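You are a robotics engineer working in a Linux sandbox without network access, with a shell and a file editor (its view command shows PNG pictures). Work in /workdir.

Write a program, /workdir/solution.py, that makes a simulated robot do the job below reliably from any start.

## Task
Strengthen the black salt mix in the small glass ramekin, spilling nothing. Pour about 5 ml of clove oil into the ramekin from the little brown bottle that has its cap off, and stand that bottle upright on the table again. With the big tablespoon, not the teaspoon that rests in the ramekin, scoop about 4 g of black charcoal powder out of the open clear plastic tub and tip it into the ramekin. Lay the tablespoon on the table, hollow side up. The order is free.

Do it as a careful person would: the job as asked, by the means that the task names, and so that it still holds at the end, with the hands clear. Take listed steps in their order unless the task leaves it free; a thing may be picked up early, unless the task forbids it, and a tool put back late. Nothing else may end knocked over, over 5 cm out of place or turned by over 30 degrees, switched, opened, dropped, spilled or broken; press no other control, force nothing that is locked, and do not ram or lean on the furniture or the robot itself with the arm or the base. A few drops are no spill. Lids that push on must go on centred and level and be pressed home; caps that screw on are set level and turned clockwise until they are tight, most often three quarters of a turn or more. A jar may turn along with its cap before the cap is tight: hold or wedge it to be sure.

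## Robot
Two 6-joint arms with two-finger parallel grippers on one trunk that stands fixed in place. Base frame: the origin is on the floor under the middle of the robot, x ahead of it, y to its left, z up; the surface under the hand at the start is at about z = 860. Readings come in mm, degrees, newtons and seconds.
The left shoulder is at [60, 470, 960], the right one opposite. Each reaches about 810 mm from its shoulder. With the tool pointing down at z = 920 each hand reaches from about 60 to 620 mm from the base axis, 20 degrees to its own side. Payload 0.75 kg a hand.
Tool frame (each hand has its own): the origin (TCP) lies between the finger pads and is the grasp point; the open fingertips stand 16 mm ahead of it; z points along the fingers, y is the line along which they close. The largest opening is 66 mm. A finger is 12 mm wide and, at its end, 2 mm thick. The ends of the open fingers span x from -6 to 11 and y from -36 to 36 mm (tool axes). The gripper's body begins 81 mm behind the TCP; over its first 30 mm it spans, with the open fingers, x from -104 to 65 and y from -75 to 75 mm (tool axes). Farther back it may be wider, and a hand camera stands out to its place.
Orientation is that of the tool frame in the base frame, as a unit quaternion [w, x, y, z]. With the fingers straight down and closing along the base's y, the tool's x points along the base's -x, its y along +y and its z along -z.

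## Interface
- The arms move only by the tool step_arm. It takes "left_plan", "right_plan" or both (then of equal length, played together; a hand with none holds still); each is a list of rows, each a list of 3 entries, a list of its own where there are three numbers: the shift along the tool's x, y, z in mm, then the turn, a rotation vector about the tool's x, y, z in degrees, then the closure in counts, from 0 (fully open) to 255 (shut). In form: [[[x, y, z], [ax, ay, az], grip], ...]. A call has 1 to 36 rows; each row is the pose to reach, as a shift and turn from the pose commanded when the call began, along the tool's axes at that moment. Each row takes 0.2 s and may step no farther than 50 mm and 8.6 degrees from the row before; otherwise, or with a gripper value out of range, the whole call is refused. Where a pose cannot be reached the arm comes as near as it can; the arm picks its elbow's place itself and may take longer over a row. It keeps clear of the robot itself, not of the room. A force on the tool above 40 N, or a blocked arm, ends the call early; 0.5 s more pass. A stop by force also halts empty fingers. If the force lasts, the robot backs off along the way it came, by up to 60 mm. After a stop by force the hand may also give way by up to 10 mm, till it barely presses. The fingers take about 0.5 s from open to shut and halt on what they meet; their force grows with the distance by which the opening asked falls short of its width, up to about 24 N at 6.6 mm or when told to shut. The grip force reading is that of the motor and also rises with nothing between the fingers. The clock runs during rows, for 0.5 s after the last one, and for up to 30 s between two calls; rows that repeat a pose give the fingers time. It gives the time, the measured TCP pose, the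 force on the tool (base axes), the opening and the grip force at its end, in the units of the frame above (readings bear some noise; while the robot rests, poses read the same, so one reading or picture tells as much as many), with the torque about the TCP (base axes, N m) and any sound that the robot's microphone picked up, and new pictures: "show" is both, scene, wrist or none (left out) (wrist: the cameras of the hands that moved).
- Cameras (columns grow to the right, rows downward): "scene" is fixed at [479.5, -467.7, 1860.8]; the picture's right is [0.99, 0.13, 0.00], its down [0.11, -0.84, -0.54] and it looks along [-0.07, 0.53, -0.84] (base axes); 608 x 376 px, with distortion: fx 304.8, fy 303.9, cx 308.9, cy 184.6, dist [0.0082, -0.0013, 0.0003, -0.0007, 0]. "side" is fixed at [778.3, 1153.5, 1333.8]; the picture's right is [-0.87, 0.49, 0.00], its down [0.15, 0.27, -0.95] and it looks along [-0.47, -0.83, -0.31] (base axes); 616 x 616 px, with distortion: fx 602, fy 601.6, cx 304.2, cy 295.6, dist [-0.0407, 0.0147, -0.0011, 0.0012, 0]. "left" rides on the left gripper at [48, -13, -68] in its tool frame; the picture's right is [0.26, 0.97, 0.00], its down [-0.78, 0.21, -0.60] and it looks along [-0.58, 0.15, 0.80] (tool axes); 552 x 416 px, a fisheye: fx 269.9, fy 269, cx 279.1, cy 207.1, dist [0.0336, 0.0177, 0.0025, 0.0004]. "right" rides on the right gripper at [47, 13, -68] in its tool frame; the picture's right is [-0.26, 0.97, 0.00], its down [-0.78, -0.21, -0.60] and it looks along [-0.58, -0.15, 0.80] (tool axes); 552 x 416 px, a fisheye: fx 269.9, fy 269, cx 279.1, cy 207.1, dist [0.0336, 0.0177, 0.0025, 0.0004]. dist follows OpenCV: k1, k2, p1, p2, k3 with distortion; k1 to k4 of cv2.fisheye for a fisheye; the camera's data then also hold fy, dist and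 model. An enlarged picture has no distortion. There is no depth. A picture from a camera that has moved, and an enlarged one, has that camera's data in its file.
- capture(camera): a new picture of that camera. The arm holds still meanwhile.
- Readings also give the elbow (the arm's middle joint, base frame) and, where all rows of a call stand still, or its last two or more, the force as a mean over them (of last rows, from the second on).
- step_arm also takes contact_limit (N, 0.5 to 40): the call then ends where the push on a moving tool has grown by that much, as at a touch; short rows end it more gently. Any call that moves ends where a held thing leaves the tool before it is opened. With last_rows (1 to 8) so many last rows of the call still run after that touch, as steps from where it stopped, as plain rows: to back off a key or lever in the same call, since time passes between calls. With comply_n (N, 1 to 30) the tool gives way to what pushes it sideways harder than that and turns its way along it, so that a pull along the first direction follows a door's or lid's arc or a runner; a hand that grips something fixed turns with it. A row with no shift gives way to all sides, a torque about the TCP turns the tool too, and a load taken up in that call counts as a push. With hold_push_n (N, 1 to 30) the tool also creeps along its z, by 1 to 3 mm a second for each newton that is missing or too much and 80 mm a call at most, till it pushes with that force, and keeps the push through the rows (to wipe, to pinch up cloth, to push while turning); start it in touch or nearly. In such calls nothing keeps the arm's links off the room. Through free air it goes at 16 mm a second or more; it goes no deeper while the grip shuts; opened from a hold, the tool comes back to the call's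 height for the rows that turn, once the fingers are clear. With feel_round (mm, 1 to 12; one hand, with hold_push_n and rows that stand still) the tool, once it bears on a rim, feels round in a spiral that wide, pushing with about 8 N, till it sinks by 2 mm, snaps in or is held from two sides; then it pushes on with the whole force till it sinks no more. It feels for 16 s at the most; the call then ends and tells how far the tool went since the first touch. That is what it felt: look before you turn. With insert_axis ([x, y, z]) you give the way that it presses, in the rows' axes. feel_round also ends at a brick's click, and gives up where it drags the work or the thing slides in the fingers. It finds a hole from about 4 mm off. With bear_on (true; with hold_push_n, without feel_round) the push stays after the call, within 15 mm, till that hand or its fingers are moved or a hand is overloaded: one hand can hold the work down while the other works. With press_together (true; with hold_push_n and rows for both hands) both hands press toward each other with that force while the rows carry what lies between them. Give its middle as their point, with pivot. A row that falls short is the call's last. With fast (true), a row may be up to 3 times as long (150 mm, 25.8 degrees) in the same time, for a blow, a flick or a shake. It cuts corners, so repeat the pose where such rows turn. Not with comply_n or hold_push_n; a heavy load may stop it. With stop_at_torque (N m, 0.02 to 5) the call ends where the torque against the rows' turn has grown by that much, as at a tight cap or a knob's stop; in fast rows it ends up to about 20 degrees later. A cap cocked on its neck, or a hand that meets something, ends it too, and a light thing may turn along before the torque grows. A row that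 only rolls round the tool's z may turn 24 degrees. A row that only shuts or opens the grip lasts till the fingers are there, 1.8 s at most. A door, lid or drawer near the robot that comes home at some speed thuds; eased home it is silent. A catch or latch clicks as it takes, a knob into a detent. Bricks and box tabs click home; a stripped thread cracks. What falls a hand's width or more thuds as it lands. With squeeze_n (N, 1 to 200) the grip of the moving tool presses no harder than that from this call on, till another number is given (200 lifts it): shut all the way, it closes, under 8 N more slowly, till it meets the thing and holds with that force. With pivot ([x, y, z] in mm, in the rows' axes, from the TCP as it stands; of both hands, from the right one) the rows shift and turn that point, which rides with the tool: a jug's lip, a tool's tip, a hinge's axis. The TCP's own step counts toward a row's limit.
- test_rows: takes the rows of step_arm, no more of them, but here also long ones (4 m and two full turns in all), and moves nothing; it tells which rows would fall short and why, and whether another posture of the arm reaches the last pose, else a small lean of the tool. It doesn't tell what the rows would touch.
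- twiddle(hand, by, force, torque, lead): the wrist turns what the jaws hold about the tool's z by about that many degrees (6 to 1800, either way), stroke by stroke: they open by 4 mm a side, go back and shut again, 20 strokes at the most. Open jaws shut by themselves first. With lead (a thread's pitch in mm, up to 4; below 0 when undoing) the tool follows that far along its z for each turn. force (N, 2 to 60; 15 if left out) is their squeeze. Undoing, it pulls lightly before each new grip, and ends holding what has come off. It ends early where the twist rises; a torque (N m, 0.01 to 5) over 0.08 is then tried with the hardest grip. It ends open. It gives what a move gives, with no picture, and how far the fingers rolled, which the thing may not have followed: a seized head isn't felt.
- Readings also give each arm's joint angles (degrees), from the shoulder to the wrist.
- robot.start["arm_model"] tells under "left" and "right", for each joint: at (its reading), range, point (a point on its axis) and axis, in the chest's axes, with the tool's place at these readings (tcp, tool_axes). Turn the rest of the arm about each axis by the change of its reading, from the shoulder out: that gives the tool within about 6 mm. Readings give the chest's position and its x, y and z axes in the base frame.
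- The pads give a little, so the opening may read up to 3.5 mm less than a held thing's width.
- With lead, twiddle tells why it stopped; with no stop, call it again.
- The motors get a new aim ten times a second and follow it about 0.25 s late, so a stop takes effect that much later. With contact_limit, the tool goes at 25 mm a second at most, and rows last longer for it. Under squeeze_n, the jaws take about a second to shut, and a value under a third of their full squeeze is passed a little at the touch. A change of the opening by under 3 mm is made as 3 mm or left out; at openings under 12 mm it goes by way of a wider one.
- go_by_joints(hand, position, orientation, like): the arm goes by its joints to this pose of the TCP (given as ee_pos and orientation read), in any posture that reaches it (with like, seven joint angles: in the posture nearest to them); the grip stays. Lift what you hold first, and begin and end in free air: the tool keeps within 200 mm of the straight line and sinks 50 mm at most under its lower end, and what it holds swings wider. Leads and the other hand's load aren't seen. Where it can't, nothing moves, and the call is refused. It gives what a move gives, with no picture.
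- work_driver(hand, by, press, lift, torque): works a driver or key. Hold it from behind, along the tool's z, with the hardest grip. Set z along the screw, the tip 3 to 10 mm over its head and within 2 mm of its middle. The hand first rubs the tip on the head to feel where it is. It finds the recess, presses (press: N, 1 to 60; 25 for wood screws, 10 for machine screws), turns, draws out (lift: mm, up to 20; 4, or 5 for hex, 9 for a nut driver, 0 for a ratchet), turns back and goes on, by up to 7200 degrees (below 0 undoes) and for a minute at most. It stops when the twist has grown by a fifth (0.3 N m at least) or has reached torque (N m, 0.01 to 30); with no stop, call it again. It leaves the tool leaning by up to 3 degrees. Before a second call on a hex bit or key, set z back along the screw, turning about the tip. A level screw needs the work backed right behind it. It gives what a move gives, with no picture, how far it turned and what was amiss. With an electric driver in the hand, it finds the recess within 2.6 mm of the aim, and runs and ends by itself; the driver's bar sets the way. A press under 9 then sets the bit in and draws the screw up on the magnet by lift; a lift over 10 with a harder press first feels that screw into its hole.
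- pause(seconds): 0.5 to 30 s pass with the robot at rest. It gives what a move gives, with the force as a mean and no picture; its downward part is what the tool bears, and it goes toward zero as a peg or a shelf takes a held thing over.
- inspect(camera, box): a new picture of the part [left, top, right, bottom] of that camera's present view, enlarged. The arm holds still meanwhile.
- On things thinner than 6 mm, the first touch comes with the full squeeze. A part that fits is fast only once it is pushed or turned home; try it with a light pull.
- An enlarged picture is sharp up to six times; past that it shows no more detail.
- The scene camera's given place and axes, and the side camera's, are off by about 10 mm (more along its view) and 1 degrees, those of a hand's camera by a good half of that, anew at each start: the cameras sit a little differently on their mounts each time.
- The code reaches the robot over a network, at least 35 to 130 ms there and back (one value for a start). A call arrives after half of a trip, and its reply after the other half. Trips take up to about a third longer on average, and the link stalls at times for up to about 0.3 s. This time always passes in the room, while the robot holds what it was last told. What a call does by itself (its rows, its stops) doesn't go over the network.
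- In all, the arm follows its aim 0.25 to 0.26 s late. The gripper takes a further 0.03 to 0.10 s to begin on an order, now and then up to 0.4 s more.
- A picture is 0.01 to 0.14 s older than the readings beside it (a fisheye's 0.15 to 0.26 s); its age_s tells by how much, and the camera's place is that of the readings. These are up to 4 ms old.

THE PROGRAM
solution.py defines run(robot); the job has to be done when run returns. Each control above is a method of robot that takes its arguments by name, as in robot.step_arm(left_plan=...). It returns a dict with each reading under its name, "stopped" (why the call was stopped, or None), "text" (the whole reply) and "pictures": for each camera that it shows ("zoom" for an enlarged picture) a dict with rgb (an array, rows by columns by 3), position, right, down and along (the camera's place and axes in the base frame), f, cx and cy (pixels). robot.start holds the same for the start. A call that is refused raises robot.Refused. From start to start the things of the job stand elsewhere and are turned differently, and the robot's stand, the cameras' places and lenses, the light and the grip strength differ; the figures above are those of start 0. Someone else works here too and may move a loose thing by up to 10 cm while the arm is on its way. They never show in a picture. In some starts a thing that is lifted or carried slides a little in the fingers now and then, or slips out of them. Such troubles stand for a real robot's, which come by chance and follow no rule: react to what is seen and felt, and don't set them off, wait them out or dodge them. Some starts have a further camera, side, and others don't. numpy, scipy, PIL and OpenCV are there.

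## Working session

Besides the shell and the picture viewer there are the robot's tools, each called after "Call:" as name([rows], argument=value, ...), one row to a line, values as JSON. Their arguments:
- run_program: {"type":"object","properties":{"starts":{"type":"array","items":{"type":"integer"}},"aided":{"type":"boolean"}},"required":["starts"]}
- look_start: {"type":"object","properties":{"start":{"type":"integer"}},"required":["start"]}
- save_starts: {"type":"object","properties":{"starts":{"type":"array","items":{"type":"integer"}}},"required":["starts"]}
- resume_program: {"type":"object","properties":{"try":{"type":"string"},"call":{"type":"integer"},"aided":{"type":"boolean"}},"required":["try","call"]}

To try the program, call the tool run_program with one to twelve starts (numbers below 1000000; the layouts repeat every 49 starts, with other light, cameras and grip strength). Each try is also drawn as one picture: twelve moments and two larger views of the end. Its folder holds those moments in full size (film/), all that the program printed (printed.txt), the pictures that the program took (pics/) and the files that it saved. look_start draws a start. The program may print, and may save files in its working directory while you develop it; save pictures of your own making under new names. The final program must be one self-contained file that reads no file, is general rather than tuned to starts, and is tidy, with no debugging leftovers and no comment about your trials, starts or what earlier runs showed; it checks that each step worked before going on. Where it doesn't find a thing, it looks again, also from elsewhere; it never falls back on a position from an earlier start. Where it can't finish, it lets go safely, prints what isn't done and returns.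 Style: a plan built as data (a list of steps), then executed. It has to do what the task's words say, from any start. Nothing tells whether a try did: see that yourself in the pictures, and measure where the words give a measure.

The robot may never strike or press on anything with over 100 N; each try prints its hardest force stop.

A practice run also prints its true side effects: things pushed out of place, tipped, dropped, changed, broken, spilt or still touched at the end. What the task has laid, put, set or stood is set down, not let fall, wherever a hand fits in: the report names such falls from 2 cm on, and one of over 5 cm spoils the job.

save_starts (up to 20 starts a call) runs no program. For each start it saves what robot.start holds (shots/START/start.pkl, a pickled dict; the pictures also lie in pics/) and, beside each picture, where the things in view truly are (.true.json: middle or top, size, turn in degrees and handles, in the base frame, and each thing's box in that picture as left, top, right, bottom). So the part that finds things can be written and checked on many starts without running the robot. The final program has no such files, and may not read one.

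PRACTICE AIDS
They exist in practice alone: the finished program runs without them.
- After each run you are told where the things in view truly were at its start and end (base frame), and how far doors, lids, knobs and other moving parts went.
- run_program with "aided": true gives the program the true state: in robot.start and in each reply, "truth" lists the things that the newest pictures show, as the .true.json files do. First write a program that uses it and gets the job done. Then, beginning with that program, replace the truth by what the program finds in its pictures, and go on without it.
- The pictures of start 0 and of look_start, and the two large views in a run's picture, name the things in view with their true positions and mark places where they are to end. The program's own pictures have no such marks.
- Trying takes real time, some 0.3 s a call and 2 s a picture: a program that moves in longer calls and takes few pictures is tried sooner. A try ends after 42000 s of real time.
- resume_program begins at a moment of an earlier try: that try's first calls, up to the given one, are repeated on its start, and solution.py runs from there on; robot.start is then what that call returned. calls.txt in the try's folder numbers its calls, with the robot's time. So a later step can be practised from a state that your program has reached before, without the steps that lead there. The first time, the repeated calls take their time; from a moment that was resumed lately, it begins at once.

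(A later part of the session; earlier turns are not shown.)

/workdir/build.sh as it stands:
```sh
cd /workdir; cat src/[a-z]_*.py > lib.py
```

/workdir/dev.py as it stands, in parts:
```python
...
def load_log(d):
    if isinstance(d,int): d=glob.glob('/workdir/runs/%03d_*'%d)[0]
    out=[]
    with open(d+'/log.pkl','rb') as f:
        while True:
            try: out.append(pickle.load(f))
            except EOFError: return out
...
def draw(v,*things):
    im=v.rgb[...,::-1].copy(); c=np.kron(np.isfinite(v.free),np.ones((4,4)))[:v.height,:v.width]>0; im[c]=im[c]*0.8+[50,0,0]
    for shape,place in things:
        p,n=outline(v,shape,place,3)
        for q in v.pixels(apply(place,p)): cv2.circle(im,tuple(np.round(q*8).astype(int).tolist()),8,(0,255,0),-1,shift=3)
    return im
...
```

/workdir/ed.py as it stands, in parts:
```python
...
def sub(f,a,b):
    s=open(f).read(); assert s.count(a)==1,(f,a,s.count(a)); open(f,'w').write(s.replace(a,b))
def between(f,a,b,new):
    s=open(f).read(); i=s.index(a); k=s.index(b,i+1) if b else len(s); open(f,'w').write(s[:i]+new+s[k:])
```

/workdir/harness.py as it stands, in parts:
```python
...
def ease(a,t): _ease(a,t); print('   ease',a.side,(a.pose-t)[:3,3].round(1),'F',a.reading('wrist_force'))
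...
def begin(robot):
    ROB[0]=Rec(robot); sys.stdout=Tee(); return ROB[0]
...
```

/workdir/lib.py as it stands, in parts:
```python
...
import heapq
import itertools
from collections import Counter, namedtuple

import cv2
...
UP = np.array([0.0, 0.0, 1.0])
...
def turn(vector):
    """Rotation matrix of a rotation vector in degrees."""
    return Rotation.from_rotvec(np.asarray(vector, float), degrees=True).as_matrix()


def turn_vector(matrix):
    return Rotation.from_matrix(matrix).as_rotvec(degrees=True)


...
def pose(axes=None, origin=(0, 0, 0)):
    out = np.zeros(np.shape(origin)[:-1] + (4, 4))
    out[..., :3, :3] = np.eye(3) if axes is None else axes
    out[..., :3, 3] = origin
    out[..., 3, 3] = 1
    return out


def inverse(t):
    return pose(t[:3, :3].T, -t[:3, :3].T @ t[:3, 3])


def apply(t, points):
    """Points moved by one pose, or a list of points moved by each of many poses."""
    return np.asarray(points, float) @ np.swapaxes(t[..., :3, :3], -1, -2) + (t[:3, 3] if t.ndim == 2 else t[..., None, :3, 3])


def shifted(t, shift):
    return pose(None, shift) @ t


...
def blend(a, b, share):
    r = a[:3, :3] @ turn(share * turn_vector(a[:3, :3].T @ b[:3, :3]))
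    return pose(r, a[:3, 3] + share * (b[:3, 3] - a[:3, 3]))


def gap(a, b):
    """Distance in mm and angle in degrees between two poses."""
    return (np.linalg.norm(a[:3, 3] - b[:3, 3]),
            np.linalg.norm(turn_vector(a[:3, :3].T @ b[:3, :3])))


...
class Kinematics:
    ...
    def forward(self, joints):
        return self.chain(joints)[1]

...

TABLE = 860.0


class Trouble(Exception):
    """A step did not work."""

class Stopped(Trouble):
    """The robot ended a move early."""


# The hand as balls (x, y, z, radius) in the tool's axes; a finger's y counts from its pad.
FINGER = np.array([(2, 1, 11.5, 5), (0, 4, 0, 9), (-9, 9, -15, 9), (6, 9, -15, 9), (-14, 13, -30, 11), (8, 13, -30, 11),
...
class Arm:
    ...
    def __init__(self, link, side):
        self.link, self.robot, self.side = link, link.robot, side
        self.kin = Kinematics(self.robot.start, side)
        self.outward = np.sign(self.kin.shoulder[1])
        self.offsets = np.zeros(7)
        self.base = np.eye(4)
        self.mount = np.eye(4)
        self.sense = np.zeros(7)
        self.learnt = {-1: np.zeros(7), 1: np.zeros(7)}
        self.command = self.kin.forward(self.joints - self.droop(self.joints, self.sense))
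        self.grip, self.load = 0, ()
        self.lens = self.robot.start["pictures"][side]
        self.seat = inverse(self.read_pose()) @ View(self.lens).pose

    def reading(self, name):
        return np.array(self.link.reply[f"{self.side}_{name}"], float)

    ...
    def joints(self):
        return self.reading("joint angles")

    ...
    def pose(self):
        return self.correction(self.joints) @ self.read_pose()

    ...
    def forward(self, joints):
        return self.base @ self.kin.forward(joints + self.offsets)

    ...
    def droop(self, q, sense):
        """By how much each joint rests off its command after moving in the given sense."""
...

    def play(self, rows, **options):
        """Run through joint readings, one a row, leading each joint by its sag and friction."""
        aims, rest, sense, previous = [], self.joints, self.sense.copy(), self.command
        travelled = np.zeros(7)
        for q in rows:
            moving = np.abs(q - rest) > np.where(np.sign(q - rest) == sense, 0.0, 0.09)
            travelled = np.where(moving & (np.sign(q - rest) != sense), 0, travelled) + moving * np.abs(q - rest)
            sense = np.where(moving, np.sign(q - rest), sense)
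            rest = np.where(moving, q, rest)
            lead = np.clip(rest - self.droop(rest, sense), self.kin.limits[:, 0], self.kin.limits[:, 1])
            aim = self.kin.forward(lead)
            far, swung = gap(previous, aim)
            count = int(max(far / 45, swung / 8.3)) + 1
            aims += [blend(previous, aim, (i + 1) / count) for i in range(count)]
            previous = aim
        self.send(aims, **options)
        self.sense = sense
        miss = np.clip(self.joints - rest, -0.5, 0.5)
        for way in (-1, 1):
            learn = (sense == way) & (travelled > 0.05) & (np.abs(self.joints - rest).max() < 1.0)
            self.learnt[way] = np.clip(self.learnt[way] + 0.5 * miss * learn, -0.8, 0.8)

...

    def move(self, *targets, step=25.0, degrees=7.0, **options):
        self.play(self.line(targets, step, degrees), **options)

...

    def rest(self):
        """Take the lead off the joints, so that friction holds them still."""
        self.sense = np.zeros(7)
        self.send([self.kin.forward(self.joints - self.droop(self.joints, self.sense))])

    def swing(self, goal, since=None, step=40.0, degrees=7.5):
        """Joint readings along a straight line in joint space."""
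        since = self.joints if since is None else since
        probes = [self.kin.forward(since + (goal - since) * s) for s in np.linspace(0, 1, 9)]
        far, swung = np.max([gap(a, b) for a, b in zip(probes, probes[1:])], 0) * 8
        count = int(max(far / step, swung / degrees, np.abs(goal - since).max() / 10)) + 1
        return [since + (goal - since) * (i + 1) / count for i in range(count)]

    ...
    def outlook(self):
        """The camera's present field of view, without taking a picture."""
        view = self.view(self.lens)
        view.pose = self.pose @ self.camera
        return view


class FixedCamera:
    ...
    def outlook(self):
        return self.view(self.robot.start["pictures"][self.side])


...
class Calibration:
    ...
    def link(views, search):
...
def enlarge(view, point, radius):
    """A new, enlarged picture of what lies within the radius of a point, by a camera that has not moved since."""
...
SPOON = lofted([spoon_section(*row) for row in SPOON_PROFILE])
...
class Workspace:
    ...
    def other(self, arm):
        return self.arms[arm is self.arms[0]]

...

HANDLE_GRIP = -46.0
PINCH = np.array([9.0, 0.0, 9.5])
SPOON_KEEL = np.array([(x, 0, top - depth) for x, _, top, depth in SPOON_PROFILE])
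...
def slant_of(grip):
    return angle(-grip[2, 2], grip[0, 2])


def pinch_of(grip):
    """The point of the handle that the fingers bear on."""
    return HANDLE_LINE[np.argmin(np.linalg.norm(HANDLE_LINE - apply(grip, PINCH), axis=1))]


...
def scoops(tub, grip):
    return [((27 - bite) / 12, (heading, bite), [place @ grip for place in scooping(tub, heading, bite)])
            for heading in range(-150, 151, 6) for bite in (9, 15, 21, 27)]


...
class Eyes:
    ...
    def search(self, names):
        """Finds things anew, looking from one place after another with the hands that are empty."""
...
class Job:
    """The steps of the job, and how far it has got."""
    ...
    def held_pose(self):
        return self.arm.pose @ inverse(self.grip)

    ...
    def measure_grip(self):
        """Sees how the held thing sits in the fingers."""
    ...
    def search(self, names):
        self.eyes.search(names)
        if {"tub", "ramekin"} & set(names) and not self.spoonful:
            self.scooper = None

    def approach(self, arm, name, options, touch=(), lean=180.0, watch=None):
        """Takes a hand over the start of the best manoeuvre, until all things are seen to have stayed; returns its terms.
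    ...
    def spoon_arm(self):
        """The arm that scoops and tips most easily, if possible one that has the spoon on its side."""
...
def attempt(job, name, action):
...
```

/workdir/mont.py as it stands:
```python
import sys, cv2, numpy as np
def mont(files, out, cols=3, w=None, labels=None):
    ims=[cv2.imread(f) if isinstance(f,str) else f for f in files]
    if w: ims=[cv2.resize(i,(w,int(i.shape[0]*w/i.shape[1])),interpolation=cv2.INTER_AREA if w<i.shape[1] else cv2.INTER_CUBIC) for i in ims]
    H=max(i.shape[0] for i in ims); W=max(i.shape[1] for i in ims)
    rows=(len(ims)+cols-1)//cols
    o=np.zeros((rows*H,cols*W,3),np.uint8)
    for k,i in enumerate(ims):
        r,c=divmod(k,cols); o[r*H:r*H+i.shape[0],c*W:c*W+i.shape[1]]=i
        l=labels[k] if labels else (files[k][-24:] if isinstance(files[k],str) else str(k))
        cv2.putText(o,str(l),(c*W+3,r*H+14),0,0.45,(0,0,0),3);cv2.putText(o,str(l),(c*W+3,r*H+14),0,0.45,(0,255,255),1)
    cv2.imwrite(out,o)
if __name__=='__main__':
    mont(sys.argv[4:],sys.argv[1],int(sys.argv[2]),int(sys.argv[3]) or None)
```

```bash
cd /workdir; export OMP_NUM_THREADS=1; cat ed.py; cp -r src src_023; python - <<'E'
from ed import *
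sub(a,"import itertools\n","import itertools\nimport re\n")
sub(b,'''TABLE = 860.0
''','''TABLE = 860.0
STRETCHED = 44.0
''')
sub(b,'''class Stopped(Trouble):
    """The robot ended a move early."""


''','')
sub(b,'''        self.command = self.kin.forward(self.joints - self.droop(self.joints, self.sense))
        self.grip, self.load''','''        self.command = self.holding_command()
        self.grip, self.load''')
between(b,'    def play(self, rows','    def move(self','''    def holding_command(self):
        return self.kin.forward(self.joints - self.droop(self.joints, np.zeros(7)))

    def play(self, rows, **options):
        """Runs through joint readings, one a row, leading each joint by its sag and friction."""
        aims, rest, sense, travelled = [], self.joints, self.sense.copy(), np.zeros(7)
        for q in rows:
            moving = np.abs(q - rest) > np.where(np.sign(q - rest) == sense, 0.0, 0.09)
            travelled = np.where(moving & (np.sign(q - rest) != sense), 0, travelled) + moving * np.abs(q - rest)
            sense = np.where(moving, np.sign(q - rest), sense)
            rest = np.where(moving, q, rest)
            aims.append(self.kin.forward(np.clip(rest - self.droop(rest, sense), *self.kin.limits.T)))
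        self.send(aims, **options)
        self.sense = sense
        miss = self.joints - rest
        for way in (-1, 1):
            learn = (sense == way) & (travelled > 0.05) & (np.abs(miss).max() < 1.0)
            self.learnt[way] = np.clip(self.learnt[way] + 0.5 * np.clip(miss, -0.5, 0.5) * learn, -0.8, 0.8)

    def in_steps(self, aims):
        """The aims with enough others between them for each to fit in a row."""
        steps = []
        for a, b in zip([self.command, *aims], aims):
            count = int(max(np.divide(gap(a, b), (45, 8.3)))) + 1
            steps += [blend(a, b, (i + 1) / count) for i in range(count)]
        return steps

    def send(self, aims, **options):
        """Commands poses in turn. While it gains ground, it goes on after a row that fell short,
        and after a stop by force with the elbow nearly straight, where the joints' friction alone reads that high."""
        stalls = 0
        while aims := self.in_steps(aims):
            rows = inverse(self.command) @ np.array(aims[:36])
            plan = [[row[:3, 3].tolist(), turn_vector(row[:3, :3]).tolist(), self.grip] for row in rows]
            reply = self.link.reply = self.robot.step_arm(**{self.side + "_plan": plan}, **options)
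            self.command, done = aims[len(rows) - 1], len(rows)
            short = next((value for name, value in reply.items() if "out of reach" in name), None)
            if hitch := reply["stopped"] or short:
                self.retake_command()
                row = re.search(r"row (\\d+)", hitch)
                done = max(int(row[1]) - 2, 0) if row else 0
                stalls += not done
                if stalls > 2 or not (hitch is short or ("40 N" in hitch and self.joints[3] < STRETCHED)):
                    raise Trouble(f"the {self.side} arm stopped: {hitch}")
            aims = aims[done:]

    def retake_command(self):
        """After a stop the robot has changed the commanded pose; a move on the spot makes it a known one again."""
        self.sense, self.command = np.zeros(7), self.holding_command()
        with contextlib.suppress(self.robot.Refused):
            self.link.reply = self.robot.go_by_joints(
                hand=self.side, position=self.command[:3, 3].tolist(), like=self.joints.tolist(),
                orientation=np.roll(Rotation.from_matrix(self.command[:3, :3]).as_quat(), 1).tolist())

''')
between(b,'    def rest(self','    def swing(self','''    def rest(self):
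        """Takes the lead off the joints, so that friction holds them still."""
        self.sense = np.zeros(7)
        self.send([self.holding_command()])

''')
sub(g,"HANDLE_GRIP = -46.0\nPINCH = np.array([9.0, 0.0, 9.5])","HANDLE_GRIP = -23.0\nPINCH = np.array([1.0, 0.0, 9.5])")
E
grep -n "Stopped" src/*.py; sh build.sh; grep -n "def move\|def swing\|def play" lib.py
cat > solution.py <<'E'
import sys; sys.path.insert(0,'/workdir')
import harness, lib
from lib import *
def run(robot):
    robot=harness.begin(robot); job=Job(robot); job.poured=True
    A=lambda n,f: lib.attempt(job,n,f) or (lib.attempt(job,'recover',Job.recover) and lib.attempt(job,'find',Job.find_things) and False)
    A('survey',Job.survey); A('find',Job.find_things)
    for k,u in enumerate((-23,-15,-31)):
        lib.HANDLE_GRIP=u; print('GRIP',u)
        if not A('take',Job.take_spoon): continue
        if abs(slant_of(job.grip))>28 or job.arm is not job.spoon_arm():
            if not A('move',Job.move_spoon) or not A('take',Job.take_spoon): continue
        def look(job):
            arm=job.arm
            job.approach(arm,'tub',lambda:scoops(job.places['tub'],job.grip),('tub','table'),40,110); job.measure_grip()
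            o=job.space.other(arm); v=enlarge(o.outlook(),arm.pose[:3,3],45); cv2.imwrite('g%d.jpg'%k,harness.draw(v,(SPOON,job.held_pose())))
            q=pinch_of(job.grip); print('after pivot slant %.1f'%slant_of(job.grip),'u %.0f'%q[0],apply(inverse(job.grip),q).round(1),arm.reading('width'))
        if not A('look',look): continue
        if k==0 and not (A('scoop',Job.scoop) and A('back',Job.put_back)): continue
        A('lay',Job.lay_spoon)
        if k==0:
            arm=job.arm; p=arm.pose
            try: arm.move(shifted(p,-30*UP),shifted(p,30*UP),step=5,contact_limit=1)
            except Trouble as e: print('stop',e,(arm.pose-p)[:3,3],robot.n)
            for dz in (20,-20,20,0): arm.ease(shifted(p,dz*UP))
    A('finish',Job.finish)
E
```

```text
import os
g='src/g_moves.py'; j='src/i_job.py'; p='src/f_plan.py'; h='src/h_eyes.py'; z='src/z_run.py'; e='src/e_vision.py'; b='src/b_arm.py'; d='src/d_shapes.py'; c='src/c_calib.py'; a='src/a_geom.py'
def sub(f,a,b):
    s=open(f).read(); assert s.count(a)==1,(f,a,s.count(a)); open(f,'w').write(s.replace(a,b))
def between(f,a,b,new):
    s=open(f).read(); i=s.index(a); k=s.index(b,i+1) if b else len(s); open(f,'w').write(s[:i]+new+s[k:])
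366:    def play(self, rows, **options):
417:    def move(self, *targets, step=25.0, degrees=7.0, **options):
432:    def swing(self, goal, since=None, step=40.0, degrees=7.5):
1780:    def move_spoon(self):
```

Call:
run_program(starts=[13,15,16])

```text
start 13: the program ran to its end; ended at 397 s after 326 calls; force stops 0; side effects: none; picture: runs/024_start13/film.png
truly, at the start (base frame, mm): clove oil bottle middle [614.0, 172.0, 890.0], turned 132.0 degrees; glass ramekin middle [500.0, 129.0, 879.0], turned -90.0 degrees; oak table top [712.0, -286.0, 860.0], turned -89.0 degrees; tablespoon middle [526.0, -162.0, 869.0], turned 141.0 degrees; charcoal tub middle [523.0, 14.0, 902.0], turned 84.0 degrees; teaspoon middle [512.0, 165.0, 897.0], turned -106.0 degrees
truly, at the end (base frame, mm): clove oil bottle middle [614.0, 172.0, 890.0], turned 132.0 degrees; glass ramekin middle [500.0, 129.0, 879.0], turned -90.0 degrees; tablespoon middle [483.0, -165.0, 869.0], turned 119.0 degrees; charcoal tub middle [523.0, 14.0, 902.0], turned 83.0 degrees
truly, parts that move: cauldron handle turns from 0 (shut) to 207 (open) degrees: -0 at the start, -0 to -0 on the way, -0 at the end; grinder head turns from 0 (shut) to 360 (open) degrees: 0 at the start, 0 to 0 on the way, 0 at the end
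GRIP -23
after pivot slant 7.0 u -28 [ 8.1  0.3 11.9] 8.6
stop the right arm stopped: stopped in row 1 (right hand): the force on the tool changed by as much as was asked; the commanded pose now lies on the row's line, as far along as the tool got [-0.8  -0.47 -0.99] 203
GRIP -15
after pivot slant 8.4 u -16 [ 6.   0.3 10.8] 7.7
GRIP -31
after pivot slant 2.4 u -28 [ 8.5 -0.5 11.2] 8.5

start 15: the program crashed; ended at 151 s after 136 calls; force stops 0; side effects: tablespoon tipped; tablespoon is still touched; picture: runs/024_start15/film.png
truly, at the start (base frame, mm): clove oil bottle middle [400.0, 454.0, 890.0], turned 125.0 degrees; glass ramekin middle [450.0, 192.0, 879.0], turned -90.0 degrees; oak table top [662.0, -236.0, 860.0], turned -89.0 degrees; tablespoon middle [320.0, -125.0, 869.0], turned 73.0 degrees; charcoal tub middle [579.0, 46.0, 902.0], turned -46.0 degrees; teaspoon middle [462.0, 228.0, 897.0], turned -106.0 degrees
truly, at the end (base frame, mm): clove oil bottle middle [400.0, 454.0, 890.0], turned 125.0 degrees; glass ramekin middle [450.0, 192.0, 879.0], turned -90.0 degrees; oak table top [662.0, -236.0, 860.0], turned -89.0 degrees; tablespoon middle [332.0, -41.0, 1020.0], turned 74.0 degrees; charcoal tub middle [579.0, 46.0, 902.0], turned -46.0 degrees; teaspoon middle [462.0, 228.0, 897.0], turned -106.0 degrees; salt drum lid middle [746.0, -136.0, 996.0], turned -102.0 degrees; salt drum middle [746.0, -136.0, 928.0], turned -102.0 degrees
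truly, parts that move: cauldron handle turns from 0 (shut) to 207 (open) degrees: -0 at the start, -0 to -0 on the way, -0 at the end; grinder head turns from 0 (shut) to 360 (open) degrees: 0 at the start, 0 to 0 on the way, 0 at the end
GRIP -23
Could not take: the spoon is not where it should be
GRIP -15
Could not look: the right arm has no free way there
GRIP -31
Traceback (most recent call last):
  File "solution.py", line 10, in run
    if not A('take',Job.take_spoon): continue
           ~^^^^^^^^^^^^^^^^^^^^^^^
  File "solution.py", line 6, in <lambda>
    A=lambda n,f: lib.attempt(job,n,f) or (lib.attempt(job,'recover',Job.recover) and lib.attempt(job,'find',Job.find_things) and False)
                  ~~~~~~~~~~~^^^^^^^^^
  File "/workdir/harness.py", line 54, in att
    print('STEP',name,'call',ROB[0].n,'t',job.arms[0].link.reply['time']); return _att(job,name,action)
                                                                                  ~~~~^^^^^^^^^^^^^^^^^
  File "/workdir/lib.py", line 1924, in attempt
    action(job)
    ~~~~~~^^^^^
  File "/workdir/lib.py", line 1762, in take_spoon
    straighten = bool(next(self.space.choose(arm, spoon_grasps(self.places["spoon"], True), touch=touch), [20])[0] < HANDY)
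                                                               ~~~~~~~~~~~^^^^^^^^^
KeyError: 'spoon'

start 16: the program crashed; ended at 192 s after 168 calls; force stops 0; side effects: tablespoon tipped; tablespoon is still touched; picture: runs/024_start16/film.png
truly, at the start (base frame, mm): clove oil bottle middle [504.0, 225.0, 890.0], turned -7.0 degrees; glass ramekin middle [550.0, -14.0, 879.0], turned -90.0 degrees; oak table top [762.0, -386.0, 860.0], turned -89.0 degrees; tablespoon middle [593.0, -375.0, 869.0], turned -120.0 degrees; charcoal tub middle [679.0, -178.0, 902.0], turned -66.0 degrees; teaspoon middle [562.0, 22.0, 897.0], turned -106.0 degrees
truly, at the end (base frame, mm): clove oil bottle middle [504.0, 225.0, 890.0], turned -7.0 degrees; glass ramekin middle [550.0, -14.0, 879.0], turned -90.0 degrees; oak table top [762.0, -386.0, 860.0], turned -89.0 degrees; tablespoon middle [563.0, -334.0, 1025.0], turned -79.0 degrees; charcoal tub middle [679.0, -178.0, 902.0], turned -66.0 degrees; salt drum lid middle [846.0, -286.0, 996.0], turned -102.0 degrees; cauldron handle middle [805.0, -488.0, 993.0], turned to -0.0 degrees (shut 0.0, open 207.0); salt drum middle [846.0, -286.0, 928.0], turned -102.0 degrees; cauldron lid middle [846.0, -525.0, 1040.0], turned -78.0 degrees; teaspoon middle [562.0, 22.0, 897.0], turned -106.0 degrees; iron cauldron middle [846.0, -525.0, 943.0], turned -132.0 degrees
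truly, parts that move: cauldron handle turns from 0 (shut) to 207 (open) degrees: -0 at the start, -0 to -0 on the way, -0 at the end
GRIP -23
Could not take: the spoon is not where it should be
GRIP -15
Could not look: the right arm has no free way there
GRIP -31
Traceback (most recent call last):
  File "solution.py", line 10, in run
    if not A('take',Job.take_spoon): continue
           ~^^^^^^^^^^^^^^^^^^^^^^^
  File "solution.py", line 6, in <lambda>
    A=lambda n,f: lib.attempt(job,n,f) or (lib.attempt(job,'recover',Job.recover) and lib.attempt(job,'find',Job.find_things) and False)
                  ~~~~~~~~~~~^^^^^^^^^
  File "/workdir/harness.py", line 54, in att
    print('STEP',name,'call',ROB[0].n,'t',job.arms[0].link.reply['time']); return _att(job,name,action)
                                                                                  ~~~~^^^^^^^^^^^^^^^^^
  File "/workdir/lib.py", line 1924, in attempt
    action(job)
    ~~~~~~^^^^^
  File "/workdir/lib.py", line 1762, in take_spoon
    straighten = bool(next(self.space.choose(arm, spoon_grasps(self.places["spoon"], True), touch=touch), [20])[0] < HANDY)
                                                               ~~~~~~~~~~~^^^^^^^^^
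KeyError: 'spoon'
```

```bash
cd /workdir; export OMP_NUM_THREADS=1; grep -v '^= missing \[\]\|fit.* tub \|fit.* ramekin \|fit.* bottle \|cand' runs/024_start13/out.txt | cut -c1-150 | awk '/GRIP -23/{p=1} /GRIP -15/{p=0} p'; for s in 15 16; do echo == $s; grep -v '^= missing \[\]\|fit.* tub \|fit.* ramekin \|fit.* bottle \|cand' runs/024_start$s/out.txt | cut -c1-150 | awk '/GRIP -23/{p=1} p' | head -12; done; python mont.py v/a.jpg 3 480 runs/024_start13/g?.jpg
```

```text
GRIP -23
STEP take call 69 t 87.4
   open right 32 {} 32.0 0.1 [ 268.6 -463.6 1140.2]
= manoeuvre (102, 0) call 72
   fit 8 call 79 spoon sr 0.71 at [ 525.7 -159.2  860. ] d [-0.4  0.1  0. ] [0.  0.  0.1]
   ease right [ 0.6 -1.5 -1.7] F [-8.2 -5.1 -3.5]
   fit 9 call 82 spoon r 0.69 at [ 524.5 -159.9  860. ] d [0.5 1.3 0. ] [ 0.  0. -0.]
   ease right [-0.5 -0.4  1.6] F [-5.2 -3.5 -1.7]
   open right 0 {'squeeze_n': 200} 8.6 32.8 [ 541.4 -174.5  876.4]
   open right 0 {} 8.6 33.3 [ 541.6 -174.4  876.6]
   grip slant 102.1 u -26 in tool [1.8 0.  8.3] w 8.6
   fit 10 call 88 spoon  0.00 at [ 523.9 -159.8  958.6] d [0. 0. 0.] [0. 0. 0.]
STEP move call 88 t 122.0
   fit 11 call 88 spoon  0.00 at [ 523.9 -159.8  958.6] d [0. 0. 0.] [0. 0. 0.]
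= manoeuvre (array([[  -0.5 ,   -0.87,    0.  ,  520.  ],       [   0.87,   -0.5 ,    0.  , -160.  ],       [   0.  ,    0.  ,    1.  ,  860.  ],     
   ease right [-0.5 -0.2 -1.1] F [-9.7 -6.  -4. ]
   open right 0 {'squeeze_n': 3.0} 9.4 5.2 [ 530.8 -180.3  875.5]
   open right 28 {'squeeze_n': 200} 27.5 0.1 [ 532.2 -180.   875.7]
   fit 15 call 103 spoon sr 0.69 at [ 522.5 -160.3  860. ] d [-1.5 -2.   0. ] [ 0.   0.  -0.9]
STEP take call 103 t 139.7
   open right 32 {} 31.7 0.0 [ 270.1 -468.7 1137.1]
= manoeuvre (54, 42) call 106
   fit 19 call 112 spoon r 0.61 at [ 521.2 -159.3  860. ] d [1.5 0.6 0. ] [0.  0.  0.1]
   ease right [ 0.6 -2.1  1.4] F [13.7  5.2  0.5]
   fit 20 call 115 spoon r 0.55 at [ 522.3 -161.1  860. ] d [-2.1 -0.   0. ] [ 0.   0.  -0.1]
   ease right [-0.9 -2.6  2.8] F [10.9  4.1  0.2]
   open right 0 {'squeeze_n': 200} 8.8 33.5 [ 534.7 -187.8  877.9]
   open right 0 {} 8.8 33.0 [ 534.7 -187.9  877.9]
   grip slant 53.6 u -25 in tool [1.7 0.2 9.8] w 8.8
   open right 0 {'squeeze_n': 1.5} 9.8 3.7 [ 534.2 -188.2  877.8]
   open right 0 {'squeeze_n': 200} 8.6 32.8 [ 524.9 -169.9  945. ]
   grip slant 0.0 u -22 in tool [0.9 0.  9.2] w 8.6
   fit 21 call 126 spoon r 0.33 at [ 497.6 -163.4 1008.2] d [10.8 -0.3 -0.4] [-0.3 -6.  -0.3]
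   fit 22 call 126 spoon r 0.42 at [ 496.8 -154.9 1021.1] d [ 8.  -3.6  6.3] [-0.2 -8.3 -3.6]
   fit 23 call 126 spoon r 0.21 at [ 501.4 -170.3 1017. ] d [ 0.4 -0.2  7.4] [  0.7 -10.2   1.2]
   fit 24 call 126 spoon r 0.44 at [ 500.  -159.6 1021.5] d [ 0.7 -4.1 -3.2] [ 0.5  1.8 -0.9]
   fit 25 call 126 spoon r 0.13 at [ 509.4 -185.3 1012.9] d [-2.8  0.  -3.2] [ 0.   4.6 -0.3]
   fit 26 call 126 spoon r 0.20 at [ 501.2 -170.3 1015.7] d [0. 0. 0.] [0. 0. 0.]
   grip slant 20.3 u -30 in tool [-1.4 -1.6  8.3] w 8.6
STEP look call 126 t 171.4
= manoeuvre (42, 15) call 126
   fit 30 call 137 spoon sl 0.27 at [463.9 -37.9 992.5] d [ -0.3  -1.4 -12.1] [-0.5  8.  -1.7]
   fit 31 call 137 spoon sl 0.14 at [ 470.   -28.9 1002.8] d [ 2.2  1.2 -7.1] [-0.2  5.8  1.1]
   fit 32 call 137 spoon sl 0.50 at [456.  -38.1 990.2] d [ 0.   3.9 -9.1] [-0.3  1.3  3.9]
   fit 33 call 137 spoon sl 0.17 at [ 467.   -33.3 1003.3] d [0. 0. 0.] [0. 0. 0.]
   grip slant 7.0 u -28 in tool [ 8.1  0.3 11.9] w 8.6
after pivot slant 7.0 u -28 [ 8.1  0.3 11.9] 8.6
STEP scoop call 138 t 181.8
= manoeuvre (24, 21) call 138
   fit 37 call 150 spoon srl 0.41 at [ 458.1  -16.3 1001.4] d [ 2.2 -0.5  0.1] [-0.3 -2.3 -1.1]
   fit 38 call 150 spoon srl 0.43 at [ 456.   -16.7 1002.2] d [0. 0. 0.] [0. 0. 0.]
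   grip slant 7.0 u -28 in tool [ 8.1  0.3 11.9] w 8.6
   fit 39 call 156 spoon srl 0.43 at [456.4 -14.7 998.9] d [ 0.7 -0.4  0.5] [-0.6 -3.3 -1. ]
   fit 40 call 156 spoon srl 0.38 at [455.5 -14.7 998.8] d [0. 0. 0.] [0. 0. 0.]
   grip slant 10.2 u -28 in tool [ 9.1  0.4 12.4] w 8.6
   weigh 1 5.15 sl
STEP back call 158 t 201.7
= manoeuvre (20, 25, -125, 8) call 158
   fit 44 call 168 spoon srl 0.46 at [449.6 -21.6 989.6] d [ 0.7 -0.1  1.3] [-0.  -0.5 -0.2]
   fit 45 call 168 spoon srl 0.46 at [448.4 -22.  988.7] d [0. 0. 0.] [0. 0. 0.]
   grip slant 10.2 u -28 in tool [ 9.1  0.4 12.4] w 8.6
   ease right [ 2.3 -1.3 -2.1] F [1.5 3.8 0. ]
   weigh 2 0.02 sl
STEP lay call 181 t 222.7
   fit 47 call 184 spoon srl 0.41 at [456.2 -26.4 996.3] d [ 1.  -0.1  0.3] [-0.  -0.2 -0.3]
   fit 48 call 184 spoon srl 0.41 at [455.  -26.7 996.9] d [-5.2  0.2 -7.3] [-0.1 11.7  0.1]
   fit 49 call 184 spoon srl 0.33 at [453.2 -25.3 995.1] d [3.1 1.8 6.4] [ 0.4 -6.1  2.7]
   fit 50 call 184 spoon srl 0.21 at [ 462.9  -26.3 1003.7] d [-4.  -1.8 -6.7] [-0.6  4.4  0.5]
   fit 51 call 184 spoon srl 0.19 at [436.3 -32.  993.3] d [-5.5  1.   0.4] [-0.3  2.4  0. ]
   fit 52 call 184 spoon srl 0.41 at [455.2 -26.7 996.5] d [0. 0. 0.] [0. 0. 0.]
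   grip slant 10.2 u -28 in tool [ 9.1  0.4 12.4] w 8.6
= manoeuvre (array([[   0.5 ,   -0.87,    0.  ,  520.  ],       [   0.87,    0.5 ,    0.  , -160.  ],       [   0.  ,    0.  ,    1.  ,  860.  ],     
   ease right [ 0.7 -1.5  1.9] F [ 8.1  3.7 -1.8]
   open right 0 {'squeeze_n': 3.0} 9.8 4.4 [ 511.7 -179.2  941.3]
   open right 28 {'squeeze_n': 200} 27.5 0.0 [ 507.  -190.7  883.5]
   fit 56 call 201 spoon sr 0.61 at [ 521.8 -162.5  860. ] d [-1.2 -2.8  0. ] [0.  0.  1.1]
stop the right arm stopped: stopped in row 1 (right hand): the force on the tool changed by as much as was asked; the commanded pose now lies on the r
   ease right [-0.   0.6  3.6] F [ 4.8  0.2 -2. ]
   ease right [0.2 0.6 2. ] F [-6.3 -1.3 -5.8]
   ease right [-1.6  1.1  2.2] F [ 3.5  2.8 -1.8]
   ease right [ 0.2  0.  -0. ] F [ 2.1  0.2 -2.3]
== 15
GRIP -23
STEP take call 73 t 85.3
   open right 32 {} 32.0 0.0 [ 272.9 -469.1 1140.4]
= manoeuvre (66, 42) call 76
   fit 8 call 83 spoon sr 0.64 at [ 326.1 -122.9  860. ] d [1.8 0.6 0. ] [ 0.   0.  -0.2]
   ease right [-1.2  1.1 -2.3] F [-0.3  0.9 -1.7]
   fit 9 call 87 spoon sr 0.14 at [ 326.6 -122.2  860. ] d [ 0.8 -0.3  0. ] [ 0.   0.  -2.6]
Could not take: the spoon is not where it should be
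STEP recover call 87 t 110.8
   open right 32.0 {'squeeze_n': 200} 32.0 0.1 [ 318.2 -143.8  920.8]
   open left 65.9 {'squeeze_n': 200} 65.9 0.1 [ 270.2  470.8 1140.5]
   fit 13 call 97 spoon s 0.19 at [ 324.  -113.8  860. ] d [8.1 4.7 0. ] [ 0.   0.  -6.5]
== 16
GRIP -23
STEP take call 70 t 85.6
   open right 32 {} 32.1 0.1 [ 270.4 -466.7 1141. ]
= manoeuvre (102, 0) call 71
   fit 8 call 78 spoon sr 0.68 at [ 593.7 -371.9  860. ] d [ 0.2 -0.1  0. ] [ 0.   0.  -0.1]
   ease right [-1.8 -1.5 -3.7] F [-0.8  0.4 -2.5]
   fit 9 call 82 spoon sr 0.20 at [ 604.9 -378.2  860. ] d [-0.1 12.8  0. ] [ 0.   0.  -0.2]
Could not take: the spoon is not where it should be
STEP recover call 82 t 109.1
   open right 32.1 {'squeeze_n': 200} 32.1 0.1 [ 603.  -353.8  918.3]
   open left 65.9 {'squeeze_n': 200} 65.9 0.1 [ 267.   475.8 1142.9]
   fit 13 call 92 spoon s 0.21 at [ 602.2 -377.8  860. ] d [ 0.9 10.3  0. ] [ 0.   0.  -1.9]
```

View /workdir/v/a.jpg

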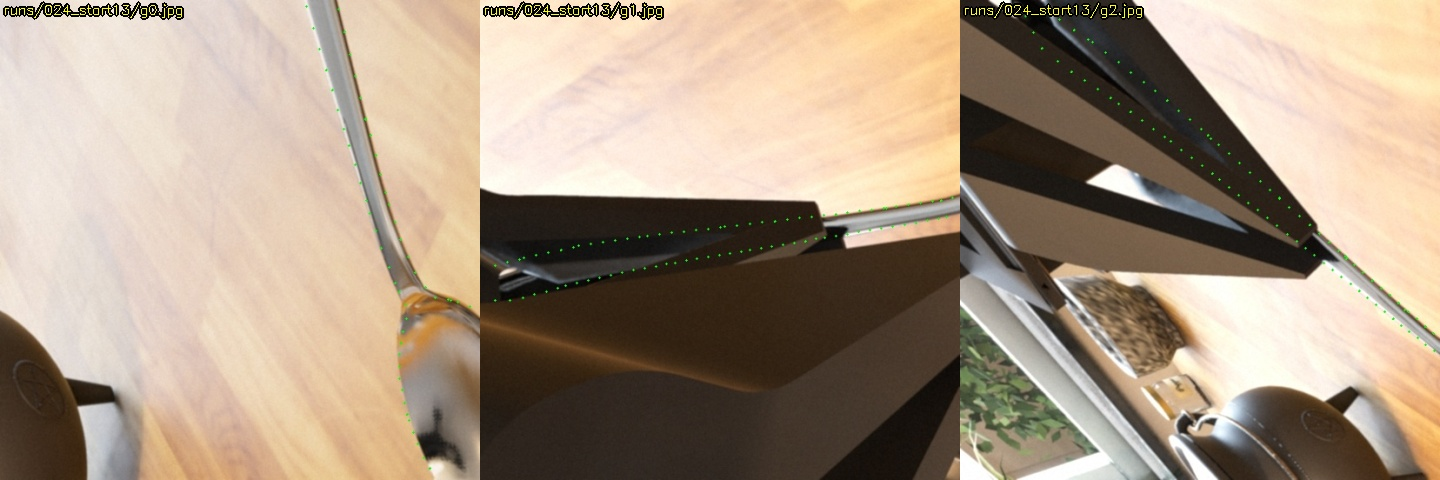

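```bash
cd /workdir; export OMP_NUM_THREADS=1; python mont.py v/b.jpg 1 1300 runs/024_start13/f032*.jpg runs/024_start13/f045*.jpg; python - <<'E'
from dev import *
L=load_log('runs/024_start13')
for i in range(200,207):
    n,k,r=L[i]; print(i,n,r.get('time'),r.get('right_ee_pos'),r.get('right_joint angles'),k.get('position'))
print(L[203][2]['text'][-400:])
E
```

```text
200 inspect None None None None
201 inspect None None None None
202 step_arm 248.5 [501.5, -191.7, 969.5] [21.9, 14.0, 0.0, 102.2, -127.1, -35.9, 103.9] None
203 go_by_joints 249.2 [501.2, -192.4, 968.7] [21.9, 14.0, 0.0, 102.2, -127.7, -35.9, 104.5] [502.70853919855983, -190.49359770179439, 986.4356215639887]
204 step_arm 251.0 [502.0, -191.5, 992.9] [21.9, 12.3, 0.0, 99.6, -131.7, -38.7, 109.8] None
205 step_arm 251.7 [502.0, -191.5, 993.1] [21.9, 12.3, 0.0, 99.6, -131.8, -38.7, 109.9] None
206 step_arm 253.9 [502.2, -190.3, 952.3] [21.9, 15.6, 0.0, 103.6, -122.8, -34.1, 98.9] None
_pos: [501.2, -192.4, 968.7]
right_orientation: [0.346, -0.466, 0.789, 0.204]
right_wrist_force: [1.9, 0.5, -3.1]
right_wrist_torque: [-0.07, -0.01, -0.04]
right_width: 27.5
right_gripper_force: 0.1
right_joint angles: [21.9, 14.0, 0.0, 102.2, -127.7, -35.9, 104.5]
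right_elbow: [181.0, -421.1, 1236.8]
chest position: [0.0, 0.0, 960.2]
chest axes: [[1.0, 0.0, 0.0], [0.0, 1.0, 0.0], [0.0, 0.0, 1.0]]
```

```bash
cd /workdir; export OMP_NUM_THREADS=1; for d in runs/023_*; do echo $d $(grep -A1 'STEP get a better' $d/out.txt | grep manoeuvre | cut -c12-24) ; awk '/STEP get a better/{p=1;next} /STEP/{p=0} p' $d/out.txt | awk '/open .* 30 /{p=1} p' | grep 'fit.*spoon' | head -2 | cut -c20-130; done
```

```text
runs/023_start11 (-12, 9) cal
spoon srl 0.47 at [496.3   6.8 933.9] d [-1.  -0.3 -2. ] [ 0.5 -6.4  0.5]
spoon srl 0.47 at [495.7   6.5 933.7] d [-0.3 -0.4 -0.5] [-3.2 -0.8 -0.4]
runs/023_start12 (66, 9) call
spoon srl 0.47 at [595.6 -27.3 933.6] d [-1.9 -0.1 -0.7] [ 3.3 -5.9  0.8]
spoon srl 0.47 at [595.9 -26.6 933.3] d [0.7 0.  0.3] [-0.2  0.4 -0.1]
runs/023_start13 (84, 9) call
 spoon rl 0.39 at [519.  -31.5 931.9] d [ 1.6 -0.2 -4.8] [ 0.1 -6.2  0.9]
 spoon srl 0.40 at [518.7 -30.2 932.2] d [0.7 0.4 1.1] [-1.4  1.6 -0.7]
runs/023_start15 (66, 9) call
spoon rl 0.45 at [570.4  -1.2 933.5] d [-0.6 -0.7  1.6] [-4.5 -5.1  0.4]
spoon srl 0.39 at [569.4  -1.9 934.7] d [-1.5  0.6  0.2] [ 1.2 -0.9  0.5]
runs/023_start16 (-6, 9) call
spoon srl 0.44 at [ 634.  -170.   932.7] d [-0.1  0.7  0.6] [ 1.5 -6.   1. ]
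spoon srl 0.42 at [ 634.1 -170.   932.9] d [-0.1 -0.1  0.2] [-0.1  0.   0.1]
runs/023_start22 (24, 9) call
spoon srl 0.46 at [531.7  -5.5 933.7] d [-1.6  0.2 -0.7] [-4.  -5.4 -1.5]
spoon srl 0.45 at [531.5  -6.  933.7] d [-0.3 -0.4 -0.3] [-1.7  0.1  0.2]
runs/023_start25
runs/023_start3
runs/023_start30 (108, 9) cal
spoon srl 0.49 at [ 466.9 -268.3  933.4] d [-2.5 -0.1 -0. ] [-5.1 -6.4 -0.3]
spoon srl 0.50 at [ 466.4 -268.1  933.4] d [0.3 0.4 0.3] [ 3.7 -0.3 -0.1]
runs/023_start34
runs/023_start4 (-24, 9) cal
spoon srl 0.46 at [ 311.3 -102.3  933.8] d [ 0.  -0.3 -1.2] [ 3.2 -6.8  0.3]
spoon srl 0.47 at [ 311.8 -102.   934.7] d [-0.3  0.5  1. ] [-1.1  0.6 -0.3]
runs/023_start6 (126, 9) cal
spoon srl 0.41 at [ 325.9 -158.7  933.7] d [-0.2  0.  -0.2] [-5.2 -5.  -0.4]
spoon srl 0.38 at [ 326.4 -159.2  934.4] d [-0.9 -0.1  0. ] [-0.6 -0.3  0.3]
```

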